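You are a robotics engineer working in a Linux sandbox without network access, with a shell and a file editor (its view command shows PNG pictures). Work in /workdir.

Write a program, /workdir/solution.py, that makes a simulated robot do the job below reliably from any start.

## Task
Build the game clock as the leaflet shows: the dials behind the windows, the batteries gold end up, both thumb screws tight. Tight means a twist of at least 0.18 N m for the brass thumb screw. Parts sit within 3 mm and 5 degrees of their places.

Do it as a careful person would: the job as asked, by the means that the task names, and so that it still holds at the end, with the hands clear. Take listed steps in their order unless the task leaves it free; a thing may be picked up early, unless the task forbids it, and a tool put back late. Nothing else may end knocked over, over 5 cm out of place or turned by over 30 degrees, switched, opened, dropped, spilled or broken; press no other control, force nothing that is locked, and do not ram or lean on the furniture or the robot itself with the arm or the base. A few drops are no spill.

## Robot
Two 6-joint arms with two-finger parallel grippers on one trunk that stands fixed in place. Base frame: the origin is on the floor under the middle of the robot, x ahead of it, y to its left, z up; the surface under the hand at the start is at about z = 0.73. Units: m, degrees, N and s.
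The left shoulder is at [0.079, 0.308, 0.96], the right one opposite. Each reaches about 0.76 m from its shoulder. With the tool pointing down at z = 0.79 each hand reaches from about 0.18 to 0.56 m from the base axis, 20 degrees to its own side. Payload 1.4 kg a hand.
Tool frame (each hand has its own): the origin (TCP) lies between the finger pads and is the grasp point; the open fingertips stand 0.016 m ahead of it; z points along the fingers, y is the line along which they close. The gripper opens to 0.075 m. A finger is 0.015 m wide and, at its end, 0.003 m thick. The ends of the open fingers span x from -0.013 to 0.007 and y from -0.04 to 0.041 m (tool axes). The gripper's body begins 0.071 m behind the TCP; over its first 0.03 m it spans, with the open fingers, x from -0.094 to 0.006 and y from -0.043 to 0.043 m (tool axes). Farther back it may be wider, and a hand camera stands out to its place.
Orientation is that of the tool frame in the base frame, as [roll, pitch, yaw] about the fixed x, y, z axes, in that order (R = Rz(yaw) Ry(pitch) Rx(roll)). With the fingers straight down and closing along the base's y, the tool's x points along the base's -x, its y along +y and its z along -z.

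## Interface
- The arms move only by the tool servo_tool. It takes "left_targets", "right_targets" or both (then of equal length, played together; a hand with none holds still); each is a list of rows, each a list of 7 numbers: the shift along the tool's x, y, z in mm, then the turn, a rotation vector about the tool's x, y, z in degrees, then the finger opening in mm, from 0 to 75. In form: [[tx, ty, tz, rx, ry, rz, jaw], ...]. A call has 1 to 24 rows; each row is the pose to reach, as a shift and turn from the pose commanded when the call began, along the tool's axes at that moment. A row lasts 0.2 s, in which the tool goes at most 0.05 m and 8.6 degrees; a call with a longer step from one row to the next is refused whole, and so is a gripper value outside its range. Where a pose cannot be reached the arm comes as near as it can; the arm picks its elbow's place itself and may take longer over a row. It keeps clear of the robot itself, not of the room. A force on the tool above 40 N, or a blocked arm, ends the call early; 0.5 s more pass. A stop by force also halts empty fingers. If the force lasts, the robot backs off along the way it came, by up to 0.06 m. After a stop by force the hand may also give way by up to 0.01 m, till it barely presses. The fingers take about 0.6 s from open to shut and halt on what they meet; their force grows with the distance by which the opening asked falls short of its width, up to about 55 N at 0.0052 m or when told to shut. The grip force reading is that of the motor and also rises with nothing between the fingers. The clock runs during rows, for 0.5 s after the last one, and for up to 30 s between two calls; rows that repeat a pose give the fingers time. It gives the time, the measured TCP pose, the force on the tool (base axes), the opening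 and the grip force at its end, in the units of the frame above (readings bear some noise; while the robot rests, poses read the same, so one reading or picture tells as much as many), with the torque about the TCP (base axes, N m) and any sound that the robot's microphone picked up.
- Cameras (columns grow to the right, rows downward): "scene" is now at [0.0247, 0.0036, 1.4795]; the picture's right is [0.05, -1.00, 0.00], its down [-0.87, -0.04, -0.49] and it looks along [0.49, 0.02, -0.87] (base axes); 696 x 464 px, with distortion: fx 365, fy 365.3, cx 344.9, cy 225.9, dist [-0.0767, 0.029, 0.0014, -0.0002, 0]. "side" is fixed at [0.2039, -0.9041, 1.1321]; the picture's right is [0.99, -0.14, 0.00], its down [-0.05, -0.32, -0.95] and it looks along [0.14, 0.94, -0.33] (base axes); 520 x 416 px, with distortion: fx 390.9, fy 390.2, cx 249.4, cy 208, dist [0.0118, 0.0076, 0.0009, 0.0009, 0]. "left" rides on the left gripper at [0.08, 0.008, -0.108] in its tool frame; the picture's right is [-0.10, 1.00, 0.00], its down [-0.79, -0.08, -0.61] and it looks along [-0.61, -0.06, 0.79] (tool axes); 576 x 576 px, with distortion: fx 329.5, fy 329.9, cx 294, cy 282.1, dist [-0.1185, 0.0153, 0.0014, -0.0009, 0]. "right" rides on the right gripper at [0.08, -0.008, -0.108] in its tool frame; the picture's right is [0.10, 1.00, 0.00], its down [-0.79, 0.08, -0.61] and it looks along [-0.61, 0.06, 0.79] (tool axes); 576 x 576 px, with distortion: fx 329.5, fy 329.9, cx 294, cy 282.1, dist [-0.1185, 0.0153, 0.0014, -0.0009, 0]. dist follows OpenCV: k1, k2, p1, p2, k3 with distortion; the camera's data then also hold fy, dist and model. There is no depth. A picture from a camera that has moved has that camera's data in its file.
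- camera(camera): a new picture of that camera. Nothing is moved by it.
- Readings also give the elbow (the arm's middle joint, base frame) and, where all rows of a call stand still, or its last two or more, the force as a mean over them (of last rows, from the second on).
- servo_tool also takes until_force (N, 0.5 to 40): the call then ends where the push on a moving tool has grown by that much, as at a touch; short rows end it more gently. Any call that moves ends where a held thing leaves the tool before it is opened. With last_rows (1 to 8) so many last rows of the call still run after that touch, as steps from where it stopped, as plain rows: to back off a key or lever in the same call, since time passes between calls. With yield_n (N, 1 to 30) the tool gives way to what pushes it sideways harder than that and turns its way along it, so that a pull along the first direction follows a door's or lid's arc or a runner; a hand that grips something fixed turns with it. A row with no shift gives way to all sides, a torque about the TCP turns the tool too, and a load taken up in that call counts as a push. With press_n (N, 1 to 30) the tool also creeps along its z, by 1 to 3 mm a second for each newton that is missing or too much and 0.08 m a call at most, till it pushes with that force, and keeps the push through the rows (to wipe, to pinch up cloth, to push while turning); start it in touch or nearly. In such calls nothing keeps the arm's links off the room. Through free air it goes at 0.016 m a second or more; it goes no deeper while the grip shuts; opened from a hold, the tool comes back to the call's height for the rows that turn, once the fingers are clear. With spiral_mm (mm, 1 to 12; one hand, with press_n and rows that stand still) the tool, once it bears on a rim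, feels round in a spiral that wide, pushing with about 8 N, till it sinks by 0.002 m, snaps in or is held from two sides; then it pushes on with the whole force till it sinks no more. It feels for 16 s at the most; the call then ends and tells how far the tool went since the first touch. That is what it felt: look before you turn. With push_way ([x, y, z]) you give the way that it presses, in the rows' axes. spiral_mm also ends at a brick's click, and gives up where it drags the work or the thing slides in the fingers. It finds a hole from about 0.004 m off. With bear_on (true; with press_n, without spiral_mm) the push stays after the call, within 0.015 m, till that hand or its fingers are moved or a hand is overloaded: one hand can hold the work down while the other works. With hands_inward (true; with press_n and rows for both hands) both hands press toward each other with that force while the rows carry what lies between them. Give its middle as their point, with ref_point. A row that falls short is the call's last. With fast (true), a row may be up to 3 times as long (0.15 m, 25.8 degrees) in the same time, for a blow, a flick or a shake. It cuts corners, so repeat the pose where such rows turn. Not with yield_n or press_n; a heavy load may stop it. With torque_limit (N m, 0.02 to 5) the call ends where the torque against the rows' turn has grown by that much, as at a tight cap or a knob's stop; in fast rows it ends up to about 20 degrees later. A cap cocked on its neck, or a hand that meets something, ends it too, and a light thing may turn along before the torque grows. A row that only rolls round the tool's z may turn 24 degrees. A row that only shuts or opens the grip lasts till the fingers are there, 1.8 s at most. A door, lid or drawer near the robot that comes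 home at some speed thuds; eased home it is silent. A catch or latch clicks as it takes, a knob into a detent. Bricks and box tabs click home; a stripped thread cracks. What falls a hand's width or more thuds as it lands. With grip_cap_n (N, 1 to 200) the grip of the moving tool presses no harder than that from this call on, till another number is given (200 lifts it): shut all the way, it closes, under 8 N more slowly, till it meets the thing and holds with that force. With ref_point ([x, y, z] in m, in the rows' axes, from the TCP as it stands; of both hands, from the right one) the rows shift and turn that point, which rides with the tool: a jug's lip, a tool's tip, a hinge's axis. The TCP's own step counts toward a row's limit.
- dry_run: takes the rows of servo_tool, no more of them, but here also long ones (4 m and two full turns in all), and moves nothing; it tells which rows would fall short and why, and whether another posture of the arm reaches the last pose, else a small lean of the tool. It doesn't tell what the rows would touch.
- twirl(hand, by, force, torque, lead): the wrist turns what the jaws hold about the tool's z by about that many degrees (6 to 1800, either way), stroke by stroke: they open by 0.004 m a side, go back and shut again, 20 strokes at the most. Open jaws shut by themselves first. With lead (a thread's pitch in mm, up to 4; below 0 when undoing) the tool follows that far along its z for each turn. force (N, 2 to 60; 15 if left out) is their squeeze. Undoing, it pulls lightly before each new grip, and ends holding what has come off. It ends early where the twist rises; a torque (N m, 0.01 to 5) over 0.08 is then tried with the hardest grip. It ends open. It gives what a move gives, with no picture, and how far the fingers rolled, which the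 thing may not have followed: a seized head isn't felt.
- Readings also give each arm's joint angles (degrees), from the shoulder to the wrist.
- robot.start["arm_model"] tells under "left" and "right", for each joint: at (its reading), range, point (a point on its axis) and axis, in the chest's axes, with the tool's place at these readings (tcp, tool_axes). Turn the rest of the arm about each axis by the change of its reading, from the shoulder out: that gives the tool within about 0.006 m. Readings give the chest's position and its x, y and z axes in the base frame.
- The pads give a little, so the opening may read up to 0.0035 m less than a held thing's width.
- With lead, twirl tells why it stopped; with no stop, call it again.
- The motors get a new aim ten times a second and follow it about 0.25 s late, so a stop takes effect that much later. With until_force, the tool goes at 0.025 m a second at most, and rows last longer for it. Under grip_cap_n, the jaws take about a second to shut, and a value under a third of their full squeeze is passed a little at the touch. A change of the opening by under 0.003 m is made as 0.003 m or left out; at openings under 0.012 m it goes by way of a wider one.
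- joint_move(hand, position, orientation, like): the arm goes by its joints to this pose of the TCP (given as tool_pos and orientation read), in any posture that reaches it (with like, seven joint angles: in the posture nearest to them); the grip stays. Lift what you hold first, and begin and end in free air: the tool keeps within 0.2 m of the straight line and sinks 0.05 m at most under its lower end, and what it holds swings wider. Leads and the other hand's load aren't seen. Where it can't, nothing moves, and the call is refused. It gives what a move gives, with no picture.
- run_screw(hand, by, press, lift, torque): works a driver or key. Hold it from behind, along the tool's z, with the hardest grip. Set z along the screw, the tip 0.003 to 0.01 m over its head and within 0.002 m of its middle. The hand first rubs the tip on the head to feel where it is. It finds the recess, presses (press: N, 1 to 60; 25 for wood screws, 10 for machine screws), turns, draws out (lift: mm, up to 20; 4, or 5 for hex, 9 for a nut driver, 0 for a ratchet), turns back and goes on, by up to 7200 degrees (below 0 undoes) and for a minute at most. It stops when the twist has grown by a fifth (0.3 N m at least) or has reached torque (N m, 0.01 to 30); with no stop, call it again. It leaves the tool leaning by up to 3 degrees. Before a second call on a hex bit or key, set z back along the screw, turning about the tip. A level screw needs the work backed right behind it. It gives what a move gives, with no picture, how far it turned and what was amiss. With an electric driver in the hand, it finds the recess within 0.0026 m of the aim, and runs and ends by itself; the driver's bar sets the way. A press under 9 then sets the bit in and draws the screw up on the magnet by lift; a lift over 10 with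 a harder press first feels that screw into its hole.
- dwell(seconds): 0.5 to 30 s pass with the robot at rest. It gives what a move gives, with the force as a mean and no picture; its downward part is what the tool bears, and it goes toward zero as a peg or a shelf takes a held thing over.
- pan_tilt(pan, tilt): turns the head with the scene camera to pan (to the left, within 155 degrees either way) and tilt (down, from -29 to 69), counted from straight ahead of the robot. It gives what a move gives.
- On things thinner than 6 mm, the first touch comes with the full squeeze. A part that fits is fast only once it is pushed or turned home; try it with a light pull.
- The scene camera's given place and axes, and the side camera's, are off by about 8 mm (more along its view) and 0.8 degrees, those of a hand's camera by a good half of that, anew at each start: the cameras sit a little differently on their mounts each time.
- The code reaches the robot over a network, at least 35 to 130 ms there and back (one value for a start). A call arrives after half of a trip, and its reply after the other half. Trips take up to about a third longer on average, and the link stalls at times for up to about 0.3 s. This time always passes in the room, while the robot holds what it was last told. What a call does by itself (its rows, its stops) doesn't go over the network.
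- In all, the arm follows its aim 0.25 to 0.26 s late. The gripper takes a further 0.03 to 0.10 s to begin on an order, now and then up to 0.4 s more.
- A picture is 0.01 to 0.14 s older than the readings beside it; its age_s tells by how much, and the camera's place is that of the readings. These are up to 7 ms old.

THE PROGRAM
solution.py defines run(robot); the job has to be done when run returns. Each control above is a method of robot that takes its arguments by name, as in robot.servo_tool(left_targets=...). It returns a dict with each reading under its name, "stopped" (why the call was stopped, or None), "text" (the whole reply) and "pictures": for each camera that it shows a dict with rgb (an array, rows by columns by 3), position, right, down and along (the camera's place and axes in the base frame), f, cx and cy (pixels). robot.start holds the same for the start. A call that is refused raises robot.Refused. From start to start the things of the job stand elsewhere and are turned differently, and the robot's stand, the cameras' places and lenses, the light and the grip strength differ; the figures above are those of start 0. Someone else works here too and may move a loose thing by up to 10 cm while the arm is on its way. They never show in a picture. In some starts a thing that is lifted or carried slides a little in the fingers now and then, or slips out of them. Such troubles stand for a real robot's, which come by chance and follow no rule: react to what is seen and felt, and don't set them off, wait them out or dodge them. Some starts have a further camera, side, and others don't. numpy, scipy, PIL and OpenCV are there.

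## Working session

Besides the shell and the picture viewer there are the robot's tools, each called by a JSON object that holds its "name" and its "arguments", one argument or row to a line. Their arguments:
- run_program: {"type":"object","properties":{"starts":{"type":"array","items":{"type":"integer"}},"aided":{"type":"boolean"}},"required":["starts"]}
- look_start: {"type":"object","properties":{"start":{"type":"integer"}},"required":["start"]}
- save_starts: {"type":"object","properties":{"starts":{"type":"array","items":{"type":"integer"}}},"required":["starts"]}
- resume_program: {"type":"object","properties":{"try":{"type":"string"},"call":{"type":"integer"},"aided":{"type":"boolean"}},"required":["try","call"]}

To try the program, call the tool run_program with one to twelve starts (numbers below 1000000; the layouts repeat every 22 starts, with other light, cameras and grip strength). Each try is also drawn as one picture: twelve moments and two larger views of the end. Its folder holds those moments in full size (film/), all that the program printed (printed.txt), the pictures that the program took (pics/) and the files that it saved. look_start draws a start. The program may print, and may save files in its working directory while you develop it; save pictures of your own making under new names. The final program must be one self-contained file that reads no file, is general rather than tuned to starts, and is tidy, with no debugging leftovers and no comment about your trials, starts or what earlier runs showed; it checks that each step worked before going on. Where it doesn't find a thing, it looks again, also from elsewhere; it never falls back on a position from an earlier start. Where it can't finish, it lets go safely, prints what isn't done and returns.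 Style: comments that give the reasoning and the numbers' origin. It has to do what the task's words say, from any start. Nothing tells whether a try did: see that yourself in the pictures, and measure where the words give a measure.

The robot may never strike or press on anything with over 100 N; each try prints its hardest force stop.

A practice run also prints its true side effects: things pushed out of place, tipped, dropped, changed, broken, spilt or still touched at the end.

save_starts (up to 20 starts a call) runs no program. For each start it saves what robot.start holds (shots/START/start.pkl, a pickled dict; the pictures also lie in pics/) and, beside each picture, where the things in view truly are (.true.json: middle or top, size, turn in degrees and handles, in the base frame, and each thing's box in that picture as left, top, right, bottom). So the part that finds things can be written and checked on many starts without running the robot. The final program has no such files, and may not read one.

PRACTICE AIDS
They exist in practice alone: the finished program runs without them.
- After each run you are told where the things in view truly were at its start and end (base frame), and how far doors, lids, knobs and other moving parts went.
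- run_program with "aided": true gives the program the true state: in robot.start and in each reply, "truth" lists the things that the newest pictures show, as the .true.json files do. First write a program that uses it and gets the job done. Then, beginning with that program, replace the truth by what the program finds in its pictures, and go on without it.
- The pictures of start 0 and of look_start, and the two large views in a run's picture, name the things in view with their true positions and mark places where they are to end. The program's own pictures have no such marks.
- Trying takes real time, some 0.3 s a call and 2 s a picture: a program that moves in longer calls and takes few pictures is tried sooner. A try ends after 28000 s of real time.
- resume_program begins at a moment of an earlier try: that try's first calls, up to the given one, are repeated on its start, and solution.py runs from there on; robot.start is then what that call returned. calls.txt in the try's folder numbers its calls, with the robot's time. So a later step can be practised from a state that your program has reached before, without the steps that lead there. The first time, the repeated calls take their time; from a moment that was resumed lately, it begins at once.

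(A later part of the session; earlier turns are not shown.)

```bash
cd /workdir/dev; python vw.py 036_start115 107 110 112 192 210 215 2>&1 | cut -c1-150
```

```text
253 looks
look 107
     top old sc 0.78 sup 0.78 ag 0.93 sp 0.00 sh 0.97 st 0.0/0.0 [ 0.24 -0.06 -0.17  0.03  0.05  0.01]
     holder old sc 1.00 sup 1.00 ag 0.92 sp 0.00 sh 0.38 st 0.0/0.0 [-0.13  0.1  -0.04  0.02  0.03 -0.04]
     movement old sc 0.94 sup 0.94 ag 0.95 sp 0.00 sh 1.00 st 0.0/0.0 [ 0.44 -0.07 -0.27 -0.01 -0.    0.02]
     battery old sc 0.87 sup 0.87 ag 0.78 sp 0.00 sh 1.00 st 0.0/0.0 [-0.04  0.01  0.03 -0.03 -0.01  9.23]
     top old sc 0.77 sup 0.77 ag 0.93 sp 0.00 sh 0.97 st 0.0/0.0 [-0.07 -0.08 -0.04  0.02  0.05  0.05]
     holder old sc 1.00 sup 1.00 ag 0.92 sp 0.00 sh 0.38 st 0.0/0.0 [-0.05 -0.02 -0.03  0.   -0.   -0.03]
     top new0 0 sc 0.79 sup 0.79 ag 0.93 sp 0.00 sh 0.97 st 0.0/0.0 [-0.92 -5.43  0.09 -0.05 -0.06 -0.01]
look 110
     case old sc -0.54 sup 0.04 ag -0.03 sp 0.10 sh 0.67 st 0.0/0.0 [ 0.81  0.19  0.6   0.   -0.1   0.21]
     pane holder old sc -1.35 sup 0.05 ag -0.59 sp 0.15 sh 0.08 st 0.0/0.0 [-1.    0.38 -1.49  0.05  0.15 -0.  ]
     holder old sc -0.76 sup 0.13 ag -0.35 sp 0.12 sh 0.20 st 0.0/0.0 [-4.58  2.78  6.61  0.33  0.66  0.01]
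     rocker old sc 0.62 sup 0.67 ag 0.49 sp 0.00 sh 1.00 st 0.0/0.0 [ 1.99 -0.03 -0.68  0.01 -0.07  0.11]
     movement old sc 0.85 sup 0.85 ag 0.99 sp 0.00 sh 0.95 st 0.0/0.0 [ 0.19  0.    0.01  0.01 -0.05  0.04]
     pane old sc 0.12 sup 0.12 ag 1.00 sp 0.00 sh 0.15 st 0.0/0.0 [-0.33  1.64 -0.81  0.11  0.11  0.08]
     case old sc -0.54 sup 0.04 ag -0.03 sp 0.10 sh 0.65 st 0.0/0.0 [ 0.78  0.19  0.63  0.01 -0.1   0.19]
     case old sc -0.54 sup 0.03 ag -0.02 sp 0.11 sh 0.68 st 0.0/0.0 [ 0.07 -0.28  0.67 -0.1  -0.07  0.77]
     pane holder old sc -1.35 sup 0.05 ag -0.59 sp 0.15 sh 0.08 st 0.0/0.0 [-0.99  0.38 -1.49  0.05  0.15 -0.  ]
     holder old sc -0.76 sup 0.13 ag -0.35 sp 0.12 sh 0.20 st 0.0/0.0 [-4.59  2.77  6.61  0.33  0.66  0.01]
     rocker old sc 0.62 sup 0.67 ag 0.49 sp 0.00 sh 1.00 st 0.0/0.0 [ 1.99 -0.04 -0.68  0.01 -0.07  0.11]
     pane old sc 0.12 sup 0.12 ag 1.00 sp 0.00 sh 0.15 st 0.0/0.0 [-0.33  1.64 -0.81  0.11  0.11  0.08]
     case new0 0 sc 0.72 sup 0.72 ag 0.72 sp 0.00 sh 0.29 st 0.0/0.0 [-2.46  9.59  0.55  0.02 -0.17 -3.43]
     case new0 0 sc -0.23 sup 0.09 ag 0.26 sp 0.03 sh 0.19 st 0.0/0.0 [-1.38 -3.11  0.34 -0.07 -0.01  0.18]
     rocker new0 0 sc 0.57 sup 0.62 ag 0.50 sp 0.00 sh 1.00 st 0.0/0.0 [ 3.3  -0.92  2.34  0.03  0.2   1.06]
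     rocker new0 0.12 sc 0.57 sup 0.62 ag 0.50 sp 0.00 sh 1.00 st 0.0/0.0 [ 9.79 -0.83  5.24  2.8   0.47  1.13]
     rocker new1 0 sc 0.23 sup 0.50 ag 0.44 sp 0.10 sh 1.00 st 0.0/0.0 [-2.07  0.29  3.83  0.06 -2.15 -0.02]
     rocker new1 0.12 sc 0.07 sup 0.38 ag 0.54 sp 0.17 sh 1.00 st 0.0/0.0 [-0.48  4.43  3.75  4.34 -1.97  3.74]
look 112
     case old sc 0.82 sup 0.82 ag 0.82 sp 0.00 sh 0.88 st 0.0/0.0 [ 0.04  2.25 -0.41  0.26  0.03  0.19]
     top old sc -1.25 sup 0.06 ag -0.76 sp 0.55 sh 0.99 st 0.0/0.0 [-1.    1.1   0.24  0.01 -0.02  0.13]
     pane holder old sc 0.97 sup 0.97 ag 0.94 sp 0.00 sh 0.25 st 0.0/0.0 [-0.19 -0.22  0.38 -0.05 -0.02 -0.04]
     holder old sc 0.98 sup 0.98 ag 0.95 sp 0.01 sh 0.63 st 0.0/0.0 [-0.24  0.2   0.69  0.03  0.14 -0.03]
     holder old sc -1.97 sup 0.08 ag -1.50 sp 0.00 sh 0.01 st 0.0/0.0 [0. 0. 0. 0. 0. 0.]
     rocker old sc 0.02 sup 0.31 ag 0.26 sp 0.09 sh 1.00 st 0.0/0.0 [-1.68 -8.84  0.01 -0.01  0.03  0.24]
     rocker rest old sc 0.97 sup 1.00 ag 0.52 sp 0.01 sh 0.29 st 0.0/0.0 [ 0.12  0.08  0.4   0.07 -0.04  0.  ]
     movement old sc 0.37 sup 0.37 ag 0.91 sp 0.00 sh 0.67 st 0.0/0.0 [ 0.17  0.15 -0.45  0.15 -0.08  0.02]
     battery old sc -1.56 sup 0.15 ag -1.16 sp 0.00 sh 0.82 st 0.0/0.0 [-1.99 -0.69 -0.05  0.03  0.03 -0.88]
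     screw old sc 0.90 sup 0.78 ag 0.88 sp 0.01 sh 0.99 st 0.8/0.0 [-0.06  0.08  0.32 -0.07 -0.07 -0.01]
     pane old sc 1.00 sup 1.00 ag 1.00 sp 0.00 sh 0.54 st 0.0/0.0 [-0.28 -0.06 -0.15 -0.05  0.23  0.02]
     top old sc -1.20 sup 0.04 ag -0.69 sp 0.55 sh 0.99 st 0.0/0.0 [ 0.17 -0.52 -0.2  -0.01  0.01 -0.03]
     pane holder old sc 0.97 sup 0.97 ag 0.94 sp 0.00 sh 0.25 st 0.0/0.0 [-0.12 -0.1   0.2  -0.04 -0.   -0.02]
     holder old sc 0.98 sup 0.98 ag 0.96 sp 0.01 sh 0.62 st 0.0/0.0 [-0.09 -0.04  0.29 -0.01  0.08  0.01]
     holder old sc -1.97 sup 0.08 ag -1.50 sp 0.00 sh 0.01 st 0.0/0.0 [0. 0. 0. 0. 0. 0.]
     rocker old sc 0.01 sup 0.31 ag 0.25 sp 0.08 sh 1.00 st 0.0/0.0 [-1.69 -9.27 -0.   -0.    0.02  0.27]
     rocker rest old sc 0.95 sup 1.00 ag 0.50 sp 0.00 sh 0.29 st 0.0/0.0 [ 0.12  0.05  0.31  0.04 -0.04  0.01]
     movement old sc 0.36 sup 0.36 ag 0.91 sp 0.00 sh 0.67 st 0.0/0.0 [ 0.15  0.15 -0.56  0.14 -0.03  0.03]
     battery old sc -1.57 sup 0.14 ag -1.16 sp 0.00 sh 0.82 st 0.0/0.0 [-2.4  -0.86 -0.02  0.03  0.03 -1.09]
     pane old sc 1.00 sup 1.00 ag 1.00 sp 0.00 sh 0.54 st 0.0/0.0 [-0.21 -0.05 -0.31 -0.04  0.24  0.02]
     top new0 0 sc 0.89 sup 0.89 ag 0.89 sp 0.00 sh 0.82 st 0.0/0.0 [-0.63 -0.84 -0.17  0.01  0.04 -1.44]
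     rocker new0 0 sc 0.98 sup 0.98 ag 0.74 sp 0.00 sh 1.00 st 0.0/0.0 [-0.66  0.45  0.   -0.   -0.    1.07]
     rocker new0 0.12 sc 0.98 sup 0.98 ag 0.80 sp 0.00 sh 1.00 st 0.0/0.0 [-3.95  0.37  2.39 -2.6   0.25  1.09]
     battery new0 0 sc 0.93 sup 0.93 ag 0.58 sp 0.00 sh 1.00 st 0.0/0.0 [-0.15  0.2  -0.03  0.03 -0.08 -5.33]
look 192
     top old sc -1.16 sup 0.02 ag -0.63 sp 0.18 sh 1.00 st 0.0/0.0 [-0.65 -0.42 -0.15 -0.03  0.13 -0.02]
     holder old sc -0.12 sup 0.02 ag 0.42 sp 1.44 sh 0.12 st 0.0/0.0 [0. 0. 0. 0. 0. 0.]
     battery old sc -1.25 sup 0.05 ag -0.75 sp 0.00 sh 1.00 st 0.0/0.0 [ 1.43  1.8   0.32  0.16 -0.13  0.11]
     top old sc -1.16 sup 0.02 ag -0.63 sp 0.18 sh 1.00 st 0.0/0.0 [-0.67 -0.42 -0.15 -0.03  0.13 -0.02]
     holder old sc -0.12 sup 0.02 ag 0.42 sp 1.44 sh 0.12 st 0.0/0.0 [0. 0. 0. 0. 0. 0.]
     battery old sc -1.25 sup 0.07 ag -0.77 sp 0.00 sh 1.00 st 0.0/0.0 [ 1.96  1.65  0.57  0.15 -0.18  0.13]
     top new0 0 sc 0.61 sup 0.61 ag 0.93 sp 0.00 sh 1.00 st 0.0/0.0 [-0.22 -7.11 -2.28  0.2  -0.01 -1.13]
     holder new0 0 sc 0.95 sup 0.95 ag 0.92 sp 0.00 sh 0.69 st 0.0/0.0 [ 1.49 -3.49  0.1   0.    0.02  0.97]
     pane holder new0 0 sc 0.25 sup 0.25 ag 0.91 sp 0.00 sh 0.54 st 0.0/0.0 [ 2.2  -5.07  1.02  0.21  0.02  1.43]
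     battery new0 0 sc 0.80 sup 0.80 ag 0.58 sp 0.00 sh 1.00 st 0.0/0.0 [ 1.62 -0.2  -0.98 -0.18  0.15 15.68]
     screw new0 0 sc 0.04 sup 0.38 ag 0.76 sp 0.19 sh 0.86 st 0.0/0.0 [ 3.14  0.85  0.47 -0.01  6.64  2.75]
     screw new0 0.12 sc 0.18 sup 0.45 ag 0.73 sp 0.15 sh 0.85 st 0.0/0.0 [ 8.86  0.89 10.97  0.83  8.12 -1.42]
     screw new0 0 sc -0.00 sup 0.40 ag 0.75 sp 0.22 sh 0.96 st 0.0/0.0 [ 0.63  1.55 -2.37  0.14 -3.92 -1.64]
     screw new0 0.12 sc -0.00 sup 0.37 ag 0.81 sp 0.21 sh 0.92 st 0.0/0.0 [ 1.5   2.15 -1.91  4.23  0.31  0.01]
     screw new1 0 sc 0.22 sup 0.58 ag 0.73 sp 0.23 sh 0.98 st 0.3/0.0 [-3.15  0.16 -3.19 -0.23 -1.69 -0.01]
     screw new1 0.12 sc 0.22 sup 0.50 ag 0.74 sp 0.16 sh 0.95 st 0.0/0.0 [ 1.59  1.71  2.65 -3.75  5.47 -0.07]
     screw new1 0 sc 0.21 sup 0.49 ag 0.66 sp 0.16 sh 1.00 st 0.0/0.0 [ 1.24  0.43 -4.9   0.39  4.77  0.  ]
     screw new1 0.12 sc 0.21 sup 0.50 ag 0.73 sp 0.16 sh 0.99 st 0.0/0.0 [ 0.03  1.78 -1.75  0.91  4.51 -0.4 ]
     black plunger new3 0 sc -0.11 sup 0.24 ag 0.42 sp 0.13 sh 1.00 st 0.0/0.0 [10.35  4.86 -0.28 -0.01  0.01  0.  ]
     black plunger new0 0 sc -0.52 sup 0.06 ag 0.15 sp 0.11 sh 1.00 st 0.0/0.0 [-8.33 -3.61 -0.52 -0.01  0.03  0.01]
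look 210
     top old sc -1.41 sup 0.02 ag -0.88 sp 0.20 sh 1.00 st 0.0/0.0 [-0.51  0.71  0.4   0.06 -0.15  0.45]
     top old sc -1.41 sup 0.02 ag -0.88 sp 0.20 sh 1.00 st 0.0/0.0 [-0.57  0.7   0.35  0.06 -0.13  0.42]
     top new0 0 sc 0.97 sup 0.97 ag 0.94 sp 0.00 sh 1.00 st 0.0/0.0 [-0.12 -1.99 -0.14  0.06  0.04 -0.79]
     black plunger new3 0 sc -0.24 sup 0.06 ag 0.37 sp 0.08 sh 1.00 st 0.0/0.0 [-11.83   0.28   0.02   0.     0.     0.  ]
look 215
     top old sc 0.67 sup 0.67 ag 0.94 sp 0.00 sh 0.96 st 0.0/0.0 [ 1.38  0.65 -0.57  0.02 -0.13 -0.15]
     top old sc 0.67 sup 0.67 ag 0.94 sp 0.00 sh 0.96 st 0.0/0.0 [ 1.39  0.67 -0.58  0.02 -0.12 -0.15]
```

View /workdir/v/a.png

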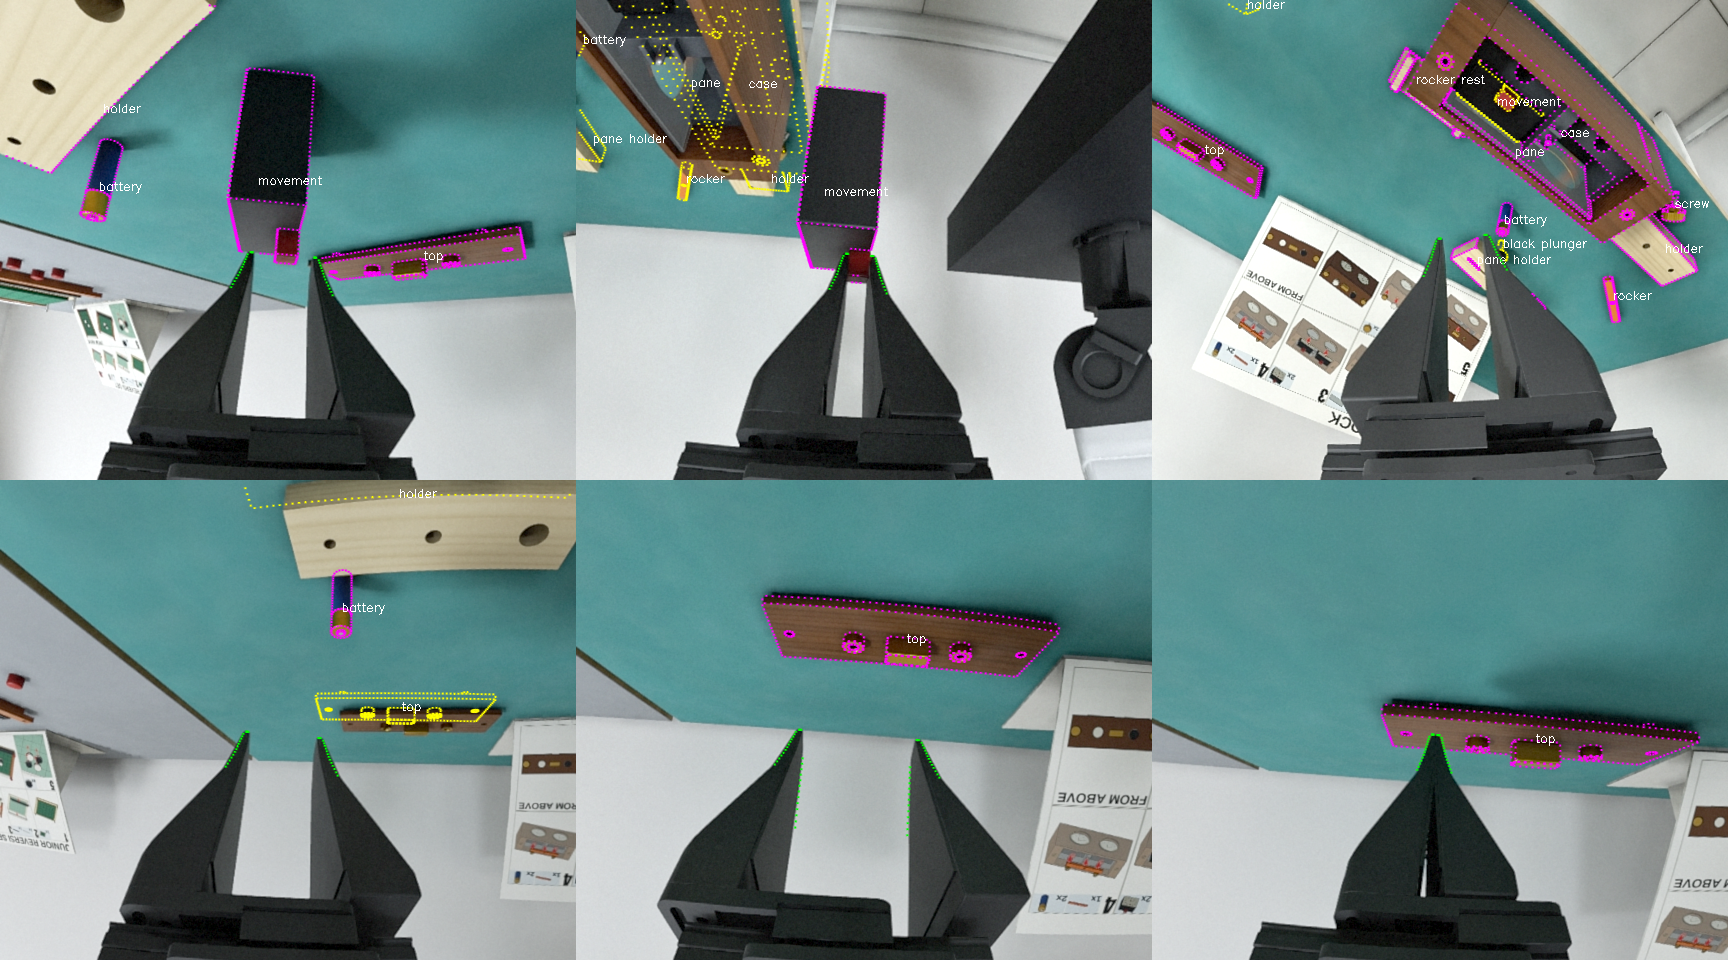

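```bash
cd /workdir; cat src/45_arm.py src/60_motion.py
```

```text
# ------------------------------------------------------------------------ model of an arm

# A finger in the tool frame (mm), measured with the other hand's camera. At each z: the x of
# its slanted far edge and its thickness; the edge near the camera runs straight along z.
FINGER = np.array([(16, -6, 2.5), (0, -19, 4.5), (-12, -30, 7), (-35, -53, 14.5), (-46, -72, 19),
                   (-52, -94, 22), (-59, -94, 25)]) * MM
FINGER_NEAR = 6.5 * MM


def finger(z):
    return (np.interp(-z, -FINGER[:, 0], FINGER[:, k]) for k in (1, 2))


class Arm:
    """Where an arm truly is, from its readings and from the errors found so far.

    The errors come in six groups of six. For each joint: a fixed offset, sag in proportion
    to the hand's lever, play that falls to the side of the last motion, and a drift that
    takes up the rest and is forgotten as the arm moves on. Then the small displacements of
    the arm's base and of the camera on its mount.
    """
    # The pitch and the lean of the wrist give the most: about 2 degrees for 0.3 m of lever.
    USUAL = np.array([[0] * 6, (0, 0.3, 0.1, 2.0, 2.4, 0), (-0.15, 0, 0, 0, -0.03, 0)] + [[0] * 6] * 3) * DEG
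    DOUBT = np.r_[np.array([0.8, 0.8, 0.8, 2, 2, 2, 0.01, 0.3, 0.3, 0.7, 0.9, 1.5,
                            0.08, 0.05, 0.05, 0.08, 0.1, 0.1, 0.12, 0.12, 0.12, 0.2, 0.2, 0.2]) * DEG,
                  np.sqrt(np.diag(spread(1, (0.15, 0.15, 0.01)))), np.sqrt(np.diag(spread(5, 0.5)))]

    def __init__(self, name, slot, start):
        self.name, self.slots = name, slice(slot, slot + 36)
        points = np.add(start["arm_model"][name]["point"], start["chest position"])
        self.base = pose(p=np.round((*points[0, :2], points[1, 2]), 3))
        self.errors, self.side, self.q = self.USUAL.copy(), np.zeros(6), None
        self.read(start)
        picture = start["pictures"][name]
        axes = Rotation.from_matrix(np.c_[picture["right"], picture["down"], picture["along"]])
        self.mount = inv(chain(self.base, self.q)[-1]) @ pose(axes.as_matrix(), picture["position"])
        self.lens, self.gauged = Lens(picture), []

    def read(self, reply):
        """Takes the motors' angles from the tool's pose, which is given more finely than they."""
        R = Rotation.from_euler("xyz", reply[self.name + "_orientation"], degrees=True).as_matrix()
        q = solve(self.base, pose(R, reply[self.name + "_tool_pos"]))
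        if np.isnan(q).any():
            mirror = -1 if self.name == "left" else 1
            q = (np.delete(reply[self.name + "_joint angles"], 2) - (0, 0, 90, 90, 90, 0)) * DEG
            q *= (mirror, 1, 1, 1, -mirror, -mirror)
        self.q, self.width = q, max(reply[self.name + "_width"], 0)

    def lever(self, q):
        frames = chain(self.base, q)
        return levers(frames, apply(frames[-1], (-0.04, 0, -0.1)), -Z / 0.3)

    def bend(self, q, side):
        offset, sag, play, drift = self.errors[:4]
        return offset + sag * self.lever(q) + play * side + drift

    def frames(self, q=None, side=0):
        """The true frames at these motor angles, or as the arm stands."""
        if q is None:
            q, side = self.q, self.side
        return chain(self.base @ nudge(self.errors[4]), q + self.bend(q, side))

    def tool(self, q=None, side=0):
        return self.frames(q, side)[-1]

    def angles(self, tool, side=0):
        """The motor angles that bring the tool to these true poses."""
        q = solve(self.base @ nudge(self.errors[4]), tool)
        known = np.nan_to_num(q)
        return q - self.bend(known - self.errors[0], side)

    def eye(self):
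        return self.mount @ nudge(self.errors[5])

    def camera(self):
        return self.tool() @ self.eye()

    def sway(self, camera=False):
        """The motion of the tool or the camera, in base axes, for each of the errors."""
        J = jacobian(self.frames())
        return np.hstack([J, J * self.lever(self.q), J * self.side, J, adjoint(self.base),
                          adjoint(self.camera()) * camera])

    def mask(self, width, margin):
        """The pixels that the hand covers; below the fingers' roots nothing is of use."""
        mask = np.zeros(self.lens.size[::-1], np.uint8)
        for side in (-1, 1):
            rings = [[(x, side * (width / 2 + y), z) for x in (far, FINGER_NEAR) for y in (0, thick)]
                     for z, far, thick in FINGER]
            rings = self.lens.project(apply(inv(self.eye()), np.array(rings))).round().astype(np.int32)
            for pair in zip(rings, rings[1:]):
                hull = cv2.convexHull(np.vstack(pair))
                cv2.fillConvexPoly(mask, hull, 1)
                cv2.polylines(mask, [hull], True, 1, 2 * margin + 1)
        root = self.lens.project(apply(inv(self.eye()), (FINGER_NEAR, 0, FINGER[-1, 0])))
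        mask[int(root[1]) - 15:] = mask[:3] = mask[:, :3] = mask[:, -3:] = 1
        return mask > 0

    def finger_marks(self, T):
        """The outline of the fingertips, as marks for View.align; T is the tool in the camera."""
        z = np.linspace(14, -10, 13) * MM
        far, thick = finger(z)
        points, across = [], []
        for side in (-1, 1):
            outer = np.c_[0 * z + FINGER_NEAR, side * (self.width / 2 + thick), z]
            inner = np.c_[far, 0 * z + side * self.width / 2, z]
            tip = np.array([FINGER_NEAR, side * (self.width / 2 + FINGER[0, 2] / 2), FINGER[0, 0]])
            lines = [(outer, side * Y), (tip + np.outer(np.linspace(-0.4, 0.4, 5), Y * MM), Z)]
            for line, outward in lines + [(inner, -side * Y)] * (self.width > 0.03):
                way = unit(np.cross(line - inv(T)[:3, 3], np.gradient(line, axis=0)))
                points.append(line)
                across.append(way * np.sign(way @ outward)[:, None])
        points = np.vstack(points)
        step = PAINT_MIX[COLOURS.index("table")] - PAINT_MIX[COLOURS.index("dark")]
        return points, np.vstack(across), step + 0 * points, np.zeros(len(points), bool)
# ----------------------------------------------------------------------------- collisions

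def shut_hand():
    """The hand as spheres (x, y, z, radius) in the tool frame, the fingers as points; and the
    side to which each moves when the hand opens."""
    points = []
    for z in np.array([16, 12, 8, 4, 0, -6, -12, -20, -28, -35, -46, -52, -62]) * MM:
        far, thick = finger(z)
        count = int((FINGER_NEAR - far) / (5 * MM if z > -0.015 else 10 * MM)) + 2
        points.append(grid(np.linspace(far, FINGER_NEAR, count), (-thick, -1e-6, 1e-6, thick), [z], [0]))
    # Body, motor, and the camera on its stalk; each a few mm larger than it is.
    body = grid(np.linspace(-82, -5, 5), np.linspace(-36, 36, 5), [-85], [17])
    rest = [(-44, 0, -110, 37), (-44, 0, -140, 37), (-44, 0, -166, 42), (-85, 0, -100, 17),
            (90, 0, -120, 25), (55, 0, -125, 18), (20, 0, -120, 20)]
    spheres = np.vstack(points + [body * MM, np.array(rest) * MM])
    return spheres[:, :3], spheres[:, 3], np.outer(np.sign(spheres[:, 1]) * (spheres[:, 3] == 0), Y)


HAND, HAND_RADII, HAND_SIDES = shut_hand()


def hand_points(width):
    return HAND + np.multiply.outer(np.divide(width, 2), HAND_SIDES)


def arm_spheres(frames):
    """The motor that stands out from the wrist, then upper arm and forearm, as spheres:
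    centres (..., n, 3) and radii."""
    joints = [F[..., :3, 3] for F in frames]
    share = np.linspace(0, 1, 6)[:, None]
    links = [joints[j][..., None, :] * (1 - share) + joints[j + 1][..., None, :] * share for j in (1, 2)]
    centres = np.concatenate([apply(frames[4], [(0.072, 0, 0)])] + links, -2)
    return centres, np.r_[0.042, np.tile(np.linspace(0.048, 0.056, 6), 2)]


def nearest(points, radii, scene, cap):
    """For each row of spheres (n, m, 3): its least distance from (shape, pose) pairs, up to cap."""
    least = np.full(len(points), cap)
    for shape, T in scene:
        rows, cols = np.nonzero(norm(points - apply(T, shape.middle)) < shape.radius + radii + cap)
        local = apply(inv(T), points[rows, cols])
        near = (np.abs(local - shape.middle) - (shape.high - shape.middle)).max(-1) < radii[cols] + cap
        np.minimum.at(least, rows[near], shape.distance(local[near]) - radii[cols[near]])
    return least


# The slab that the arms stand on and their feet, as far out as dry_run finds the robot's body.
STAND = Shape([box("dark", (-300, 158), (-520, 520), (700, 905))]
              + both(lambda s: [rod("dark", 105, (905, 1000), (60, s * 300))]))


class Hand:
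    """Moves one arm, and knows what is in its way."""
    # Friction holds each joint back by about this much; both ways are learnt as it moves.
    BAND = np.array([0.25, 0.8, 0.55, 0.5, 0.45, 0.35]) * DEG
    STIFFNESS = np.array([80, 80, 80, 30, 10, 10.0])  # N m / rad, from the sag under the case

    def __init__(self, robot, world, arm):
        self.robot, self.world, self.arm = robot, world, arm
        self.other = next(a for a in world.arms if a is not arm)
        self.lag = np.array([-self.BAND, self.BAND])
        self.jaw, self.load, self.home = arm.width, 0.0, arm.q.copy()
        self.span = 0.0  # the opening that was read when it gripped what it holds
        self.balks = 0  # how often that has failed to go into its seat since
        self.reply = robot.start
        self.sync()

    def held(self):
        return next(iter(self.world.children(self.arm)), None)

    def lost_hold(self):
        """The fingers have closed further, to under half: what they held is gone."""
        return self.held() is not None and self.arm.width < self.span / 2

    # -- what is in the way

    def spheres(self, arm, q, width, carried=None):
        frames = arm.frames(q)
        load = apply(carried[1], carried[0].body) if carried else np.zeros((0, 3))
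        centres, radii = arm_spheres(frames)
        points = apply(frames[-1], hand_points(width)), apply(frames[-1], load), centres
        return np.concatenate(points, -2), np.r_[HAND_RADII, np.zeros(len(load)), radii]

    def clearance(self, q, width=None, carried=None, scene=None, cap=0.03, alone=False):
        """The least distance from the surroundings, up to cap, at each of the postures q.

        carried: (shape, pose in the tool) of what the hand holds. scene: (shape, pose) pairs.
        alone: as if the other arm were parked.
        """
        world = self.world
        if scene is None:
            scene = world.obstacles()
        reached, q = room(q) > 0, np.nan_to_num(q)
        points, radii = self.spheres(self.arm, q, self.jaw if width is None else width, carried)
        height = points[..., 2] - TABLE - radii
        aside = np.maximum(world.ground.at(world.ground.free, points) - radii, height - 0.3)
        walls = world.ground.at(world.ground.room, points) - radii
        # The fingertips may come as near to the table as a low part needs them to.
        least = np.minimum(np.min([height + 3 * MM * (radii == 0), aside, walls], (0, 2)),
                           nearest(points, radii, scene, cap))
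        least = np.minimum(least, nearest(points[:, :-12], radii[:-12], [(STAND, np.eye(4))], cap))
        if carried:
            # A load stays above the table, in case it slips out.
            middle = apply(self.arm.tool(q) @ carried[1], carried[0].middle)
            least = np.minimum(least, np.maximum(world.ground.at(world.ground.inside, middle) / 2, 7 * MM))
        if not alone:
            theirs, sizes = self.spheres(self.other, self.other.q, self.other.width)
            # Every fifth point will do, with 15 mm to spare.
            a, b = (np.flatnonzero((r > 0) | (np.arange(len(r)) % 5 == 0)) for r in (radii, sizes))
            apart = norm(points[:, a, None] - theirs[b]) - radii[a, None] - sizes[b] - 0.015
            least = np.minimum(least, apart.min((1, 2)))
        return np.where(reached, least, -1)

    def burden(self):
        thing = self.held()
        return thing and (thing.shape, thing.local)

    # -- moving

    def take(self, reply):
        """Takes in the readings of a reply."""
        for arm in self.world.arms:
            before = arm.q
            arm.read(reply)
            self.world.moved(arm, norm(arm.q - before))
        self.reply = reply
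        self.log("read", reply)  # DEV

    def command(self, q):
        """Commands a posture near by outright. Tells whether the robot took that.

        Rows count from the last command, which is never told; and the robot cuts a command
        short without a word where the arm is nearly stretched.
        """
        name, T = self.arm.name, chain(self.arm.base, q)[-1]
        angles = Rotation.from_matrix(T[:3, :3]).as_euler("xyz", degrees=True)
        try:
            self.take(self.robot.joint_move(hand=name, position=T[:3, 3].tolist(), orientation=angles.tolist(),
                                            like=list(self.reply[name + "_joint angles"])))
        except self.robot.Refused:
            say("  refused", __import__("sys").exc_info()[1])  # DEV
            return False
        self.aim = q
        return True

    def sync(self):
        """Commands the posture that is read or, close to the robot's body, one nearer to home."""
        self.push = np.zeros(6)
        if not any(self.command(self.arm.q + share * (self.home - self.arm.q)) for share in (0, 0.05, 0.15, 0.4)):
            raise Trouble(f"the {self.arm.name} arm is stuck")

    def send(self, aims, **options):
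        """Commands these joint angles in turn, a row each, as poses of the tool."""
        rows = [self.aim]
        for aim in aims:
            step = gap(*chain(self.arm.base, np.array([rows[-1], aim]))[-1])
            count = int(max(norm(step[:3]) / 0.04, norm(step[3:]) / (7.5 * DEG))) + 1
            rows += list(np.linspace(rows[-1], aim, count + 1)[1:])
        for first in range(0, len(rows) - 1, 24):
            part = np.array(rows[first:first + 25])
            poses = chain(self.arm.base, part)[-1]
            targets = np.c_[gap(poses[0], poses[1:]) / np.repeat((MM, DEG), 3),
                            np.full(len(part) - 1, min(self.jaw / MM, 75))]
            self.aim = part[-1]
            try:
                self.take(self.robot.servo_tool(**{self.arm.name + "_targets": targets.tolist()}, **options))
                reason = self.reply["stopped"] or "out of reach" * ("out of reach" in self.reply["text"])
            except self.robot.Refused as refusal:
                reason = str(refusal)
            if reason:
                self.sync()
                raise Stopped(f"the {self.arm.name} arm was stopped: {reason}")

    def follow(self, path, free=True, **options):
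        """Takes the motors along a path, aiming ahead by friction's lag and the load's sag.

        Returns how far the joints ended short. In free air the lags are corrected by that.
        """
        path, pushes, last = np.array(path), [], self.arm.q
        if room(path).min() < -DEG:
            raise Trouble(f"a move is out of the {self.arm.name} arm's reach")
        for q in path:
            self.push = np.clip(self.push + (q - last) / (0.1 * DEG), -1, 1)
            pushes.append(self.push)
            last = q
        frames = chain(self.arm.base, path)
        sag = levers(frames, frames[-1][:, :3, 3], -Z * self.load) / self.STIFFNESS
        lags = self.lag.mean(0) + np.array(pushes) * np.diff(self.lag, axis=0) / 2
        # The shoulder's friction grows with its load: by half of the usual for each 0.25 m.
        lags[:, 1] *= 0.3 + 0.6 * self.arm.lever(path)[:, 1]
        aims = path - sag + lags
        self.send(list(aims) + [aims[-1]], **options)
        short = path[-1] - self.arm.q
        self.arm.side = np.where(np.abs(self.push) > 0.99, self.push, self.arm.side)
        if free:
            self.learn(short)
        self.log("follow", path[-1], self.aim, self.push, self.arm.q, self.load, free)  # DEV
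        return short

    def learn(self, short, gain=0.35):
        self.lag += gain * np.clip(short, -DEG, DEG) * (np.outer((-1, 1), self.push) > 0.99)

    def grip(self, width):
        """Opens or shuts the fingers; the arm keeps its aim."""
        if abs(width - self.jaw) > 0.5 * MM:
            self.jaw = width
            self.send([self.aim] * 2)

    def straight(self, start, end, step=4 * MM):
        """Motor angles along a straight line of the tool, between two true poses."""
        way = gap(start, end)
        count = int(max(norm(way[:3]) / step, norm(way[3:]) / (step * 5))) + 1
        return self.arm.angles(start @ nudge(np.outer(np.arange(1, count + 1) / count, way)), self.arm.side)

    def glide(self, end, step=6 * MM, free=True):
        """Moves the tool straight to a true pose."""
        return self.follow(self.straight(self.arm.tool(), end, step), free)

    def raised(self, q, lift):
        """A posture with the hand about so much higher: straight up if possible, else by
        leaning the upper arm back, which always is."""
        T = self.arm.tool(q)
        inward = unit((self.arm.base[:3, 3] - T[:3, 3]) * (1, 1, 0))
        for slant in (0, 0.5, 1):
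            higher = self.arm.angles(shifted(T, lift * (Z + slant * inward)))
            if room(higher) > 2 * DEG:
                return higher
        return q - np.eye(6)[1] * lift / norm((T[:3, 3] - self.arm.base[:3, 3])[:2])

    def route(self, start, goal, carried):
        """Corner postures of a free way between two postures, or None.

        If it can, the way keeps 25 mm clear, except near its ends, where it may begin as tight
        as the ends themselves; and it passes above the tallest part (0.11 m), since someone
        may have moved one.
        """
        ends = self.clearance(np.array([start, goal]), carried=carried)
        tips = self.arm.tool(np.array([start, goal]))[:, :3, 3]
        known = {}

        def clear(a, b, floor, margin):
            q = np.linspace(a, b, int(np.abs(b - a).max() / (2.5 * DEG)) + 3)
            away = self.arm.tool(q)[:, None, :3, 3] - tips
            if ((away[..., 2] < 0.8 * norm(away[..., :2]) - 0.02).all(1) & (away[:, 0, 2] + tips[0, 2] < floor)).any():
                return False
            if (key := a.tobytes() + b.tobytes()) not in known:
                known[key] = self.clearance(q, carried=carried)
            need = np.minimum((np.minimum(ends, 0.4 * margin) + 8 * margin * norm(away)).min(1), margin)
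            return (known[key] > need - 2 * MM).all()

        lifts = (0, 0.04, 0.09, 0.14, 0.2)
        ups, downs = ([self.raised(q, lift) if lift else q for lift in lifts] for q in (start, goal))
        for rule in ((TABLE + 0.13, 0.025), (TABLE + 0.13, 0.012), (0, 0.012), (0, 0.006)):
            for i, j in sorted(np.ndindex(5, 5), key=lambda ij: sum(ij) + 0.1 * max(ij)):
                corners = [start, ups[i], downs[j], goal]
                if all(clear(*corners[k:k + 2], *rule) for k in (1, 0, 2)):
                    return corners[1 + (i == 0):3] + [goal] * (j > 0)
        return None

    def travel(self, goal):
        """Goes to a posture by a free way, easing into each corner."""
        if room(goal) < 0:
            raise Trouble(f"a place is out of the {self.arm.name} arm's reach")
        corners = self.route(self.arm.q, goal, self.burden())
        if corners is None:
            raise Trouble(f"the {self.arm.name} arm finds no free way")
        path = [self.arm.q]
        for corner in corners:
            poses = self.arm.tool(np.linspace(path[-1], corner, 9))
            steps = gap(poses[:-1], poses[1:])
            pace = 0.6 if self.load > 3 else 1
            count = int(max(norm(steps[:, :3]).sum() / 0.03, norm(steps[:, 3:]).sum() / (6 * DEG)) / pace) + 3
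            ease = np.interp(np.arange(1, count + 1), np.arange(count + 1), np.r_[0, np.cumsum(
                np.minimum(np.minimum(np.arange(1, count + 1), np.arange(count, 0, -1)), 3))])
            path += list(path[-1] + np.outer(ease / ease[-1], corner - path[-1]))
        self.follow(path[1:], free=False)
        before = self.arm.tool()  # DEV
        if not self.command(self.aim):
            self.sync()
        if norm(gap(before, self.arm.tool())[:3]) > 2 * MM: say("  anchor", gap(before, self.arm.tool()))  # DEV
        if np.abs(goal - self.arm.q).max() > 4 * DEG:
            self.sync()
            raise Trouble(f"the {self.arm.name} arm did not get where it was sent")

    def rise(self, lift):
        """Backs off upward, as the hand came."""
        self.follow(np.linspace(self.arm.q, self.raised(self.arm.q, lift), int(lift / 0.01) + 2)[1:], free=False)

    def park(self):
        """Takes the arm out of the way: drawn in, high, and as far to its side as there is room.
        With a load it stays out over the table."""
        rests = np.array([(np.sign(self.arm.base[1, 3]) * aside, *bends, 0, 0) for aside in (45, 30, 15, 0)
                          for bends in [(0, 10, -25), (15, -5, -25)] * bool(self.held()) or [(-15, 5, -10)]]) * DEG
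        rest = rests[np.argmax(np.minimum(self.clearance(rests, carried=self.burden(), alone=True), 0.028))]
        if np.abs(self.arm.q - rest).max() > 5 * DEG:
            self.travel(rest)

    def look(self):
        picture = self.robot.camera(camera=self.arm.name)["pictures"][self.arm.name]
        self.log("look", picture)  # DEV
        return self.world.digest(self.arm, picture)

    def log(self, *a):  # DEV
        pass  # DEV
```

```bash
cd /workdir; cat dev/rr.py dev/runner.py | head -120; head -c 2500 runs/036_start115/printed.txt
```

```text
"""reading and replaying rec.pkl"""
import os; os.environ['OMP_NUM_THREADS']='1'; os.environ['OPENBLAS_NUM_THREADS']='1'
import pickle,glob
from rp import *
def load(run):
    d=(glob.glob(f'/workdir/runs/{run}')+glob.glob(f'/workdir/runs/{run}*'))[0];f=open(d+'/rec.pkl','rb');L=[]
    while True:
        try: L.append(pickle.load(f))
        except (EOFError,pickle.UnpicklingError): return L
def pic(p): return dict(p,rgb=cv2.imdecode(p['rgb'],1))
def play(run,each=None,log=False,limit=999,L=None):
    L=L or load(run);w=World(L[0][1]);n=0
    if log: w.note=lambda arm,view,k,f,tag:f and print('     %s %s sc %.2f sup %.2f ag %.2f sp %.2f sh %.2f'%(k,tag,f.score,f.support,f.agree,f.spill,f.share))
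    for x in L:
        if x[0]=='read':
            for a in w.arms: q=a.q;a.read(x[1]);w.moved(a,norm(a.q-q))
        if x[0]=='look':
            a=w.arms[x[1]=='right'];p=pic(x[2])
            for b,s in zip(w.arms,x[3]): b.side=s
            if log: print('view',n)
            v=w.digest(a,p);n+=1
            if each: each(w,a,v,p)
            if n>=limit: break
    return w
def gmap(w):
    g=w.ground;im=np.zeros(g.SIZE+(3,),np.uint8);im[g.room>0]=(60,60,60);im[g.inside>0]=(0,90,90);im[g.bare>0]=(0,160,160);im[(g.strange>0)&(g.bare==0)]+=np.uint8((90,0,0));im[g.free<0,2]=220
    im=cv2.resize(im,None,fx=3,fy=3,interpolation=0)
    for t in w.things:
        p=(apply(t.pose(),t.shape.body)[:,1::-1]-g.CORNER[::-1])/g.CELL*3+1
        cv2.polylines(im,[cv2.convexHull(p.astype(np.int32))],True,(255,255,0))
    return np.ascontiguousarray(im[::-1,::-1])
import os; os.environ['OMP_NUM_THREADS']='1'; os.environ['OPENBLAS_NUM_THREADS']='1'
import sys; sys.path.insert(0,'/workdir/dev')
from rig import *
def run(robot): whole(robot)
2x the case is not where it was. | 1x the left arm was stopped: stopped in row 11 (left hand): the force on the tool pa | 2x the movement does not go in. | 3x the left arm did not get where it was sent. | 3x the movement is not where it was. | 1x the case has moved, or the movement in the fingers. | 1x the rocker lies otherwise than it seemed. | 1x the battery is not where it was. | 2x the battery lies otherwise than it seemed. | 2x the case has moved, or the battery in the fingers. | 1x the top lies otherwise than it seemed. | 1x Giving up on the top (part 7).
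```

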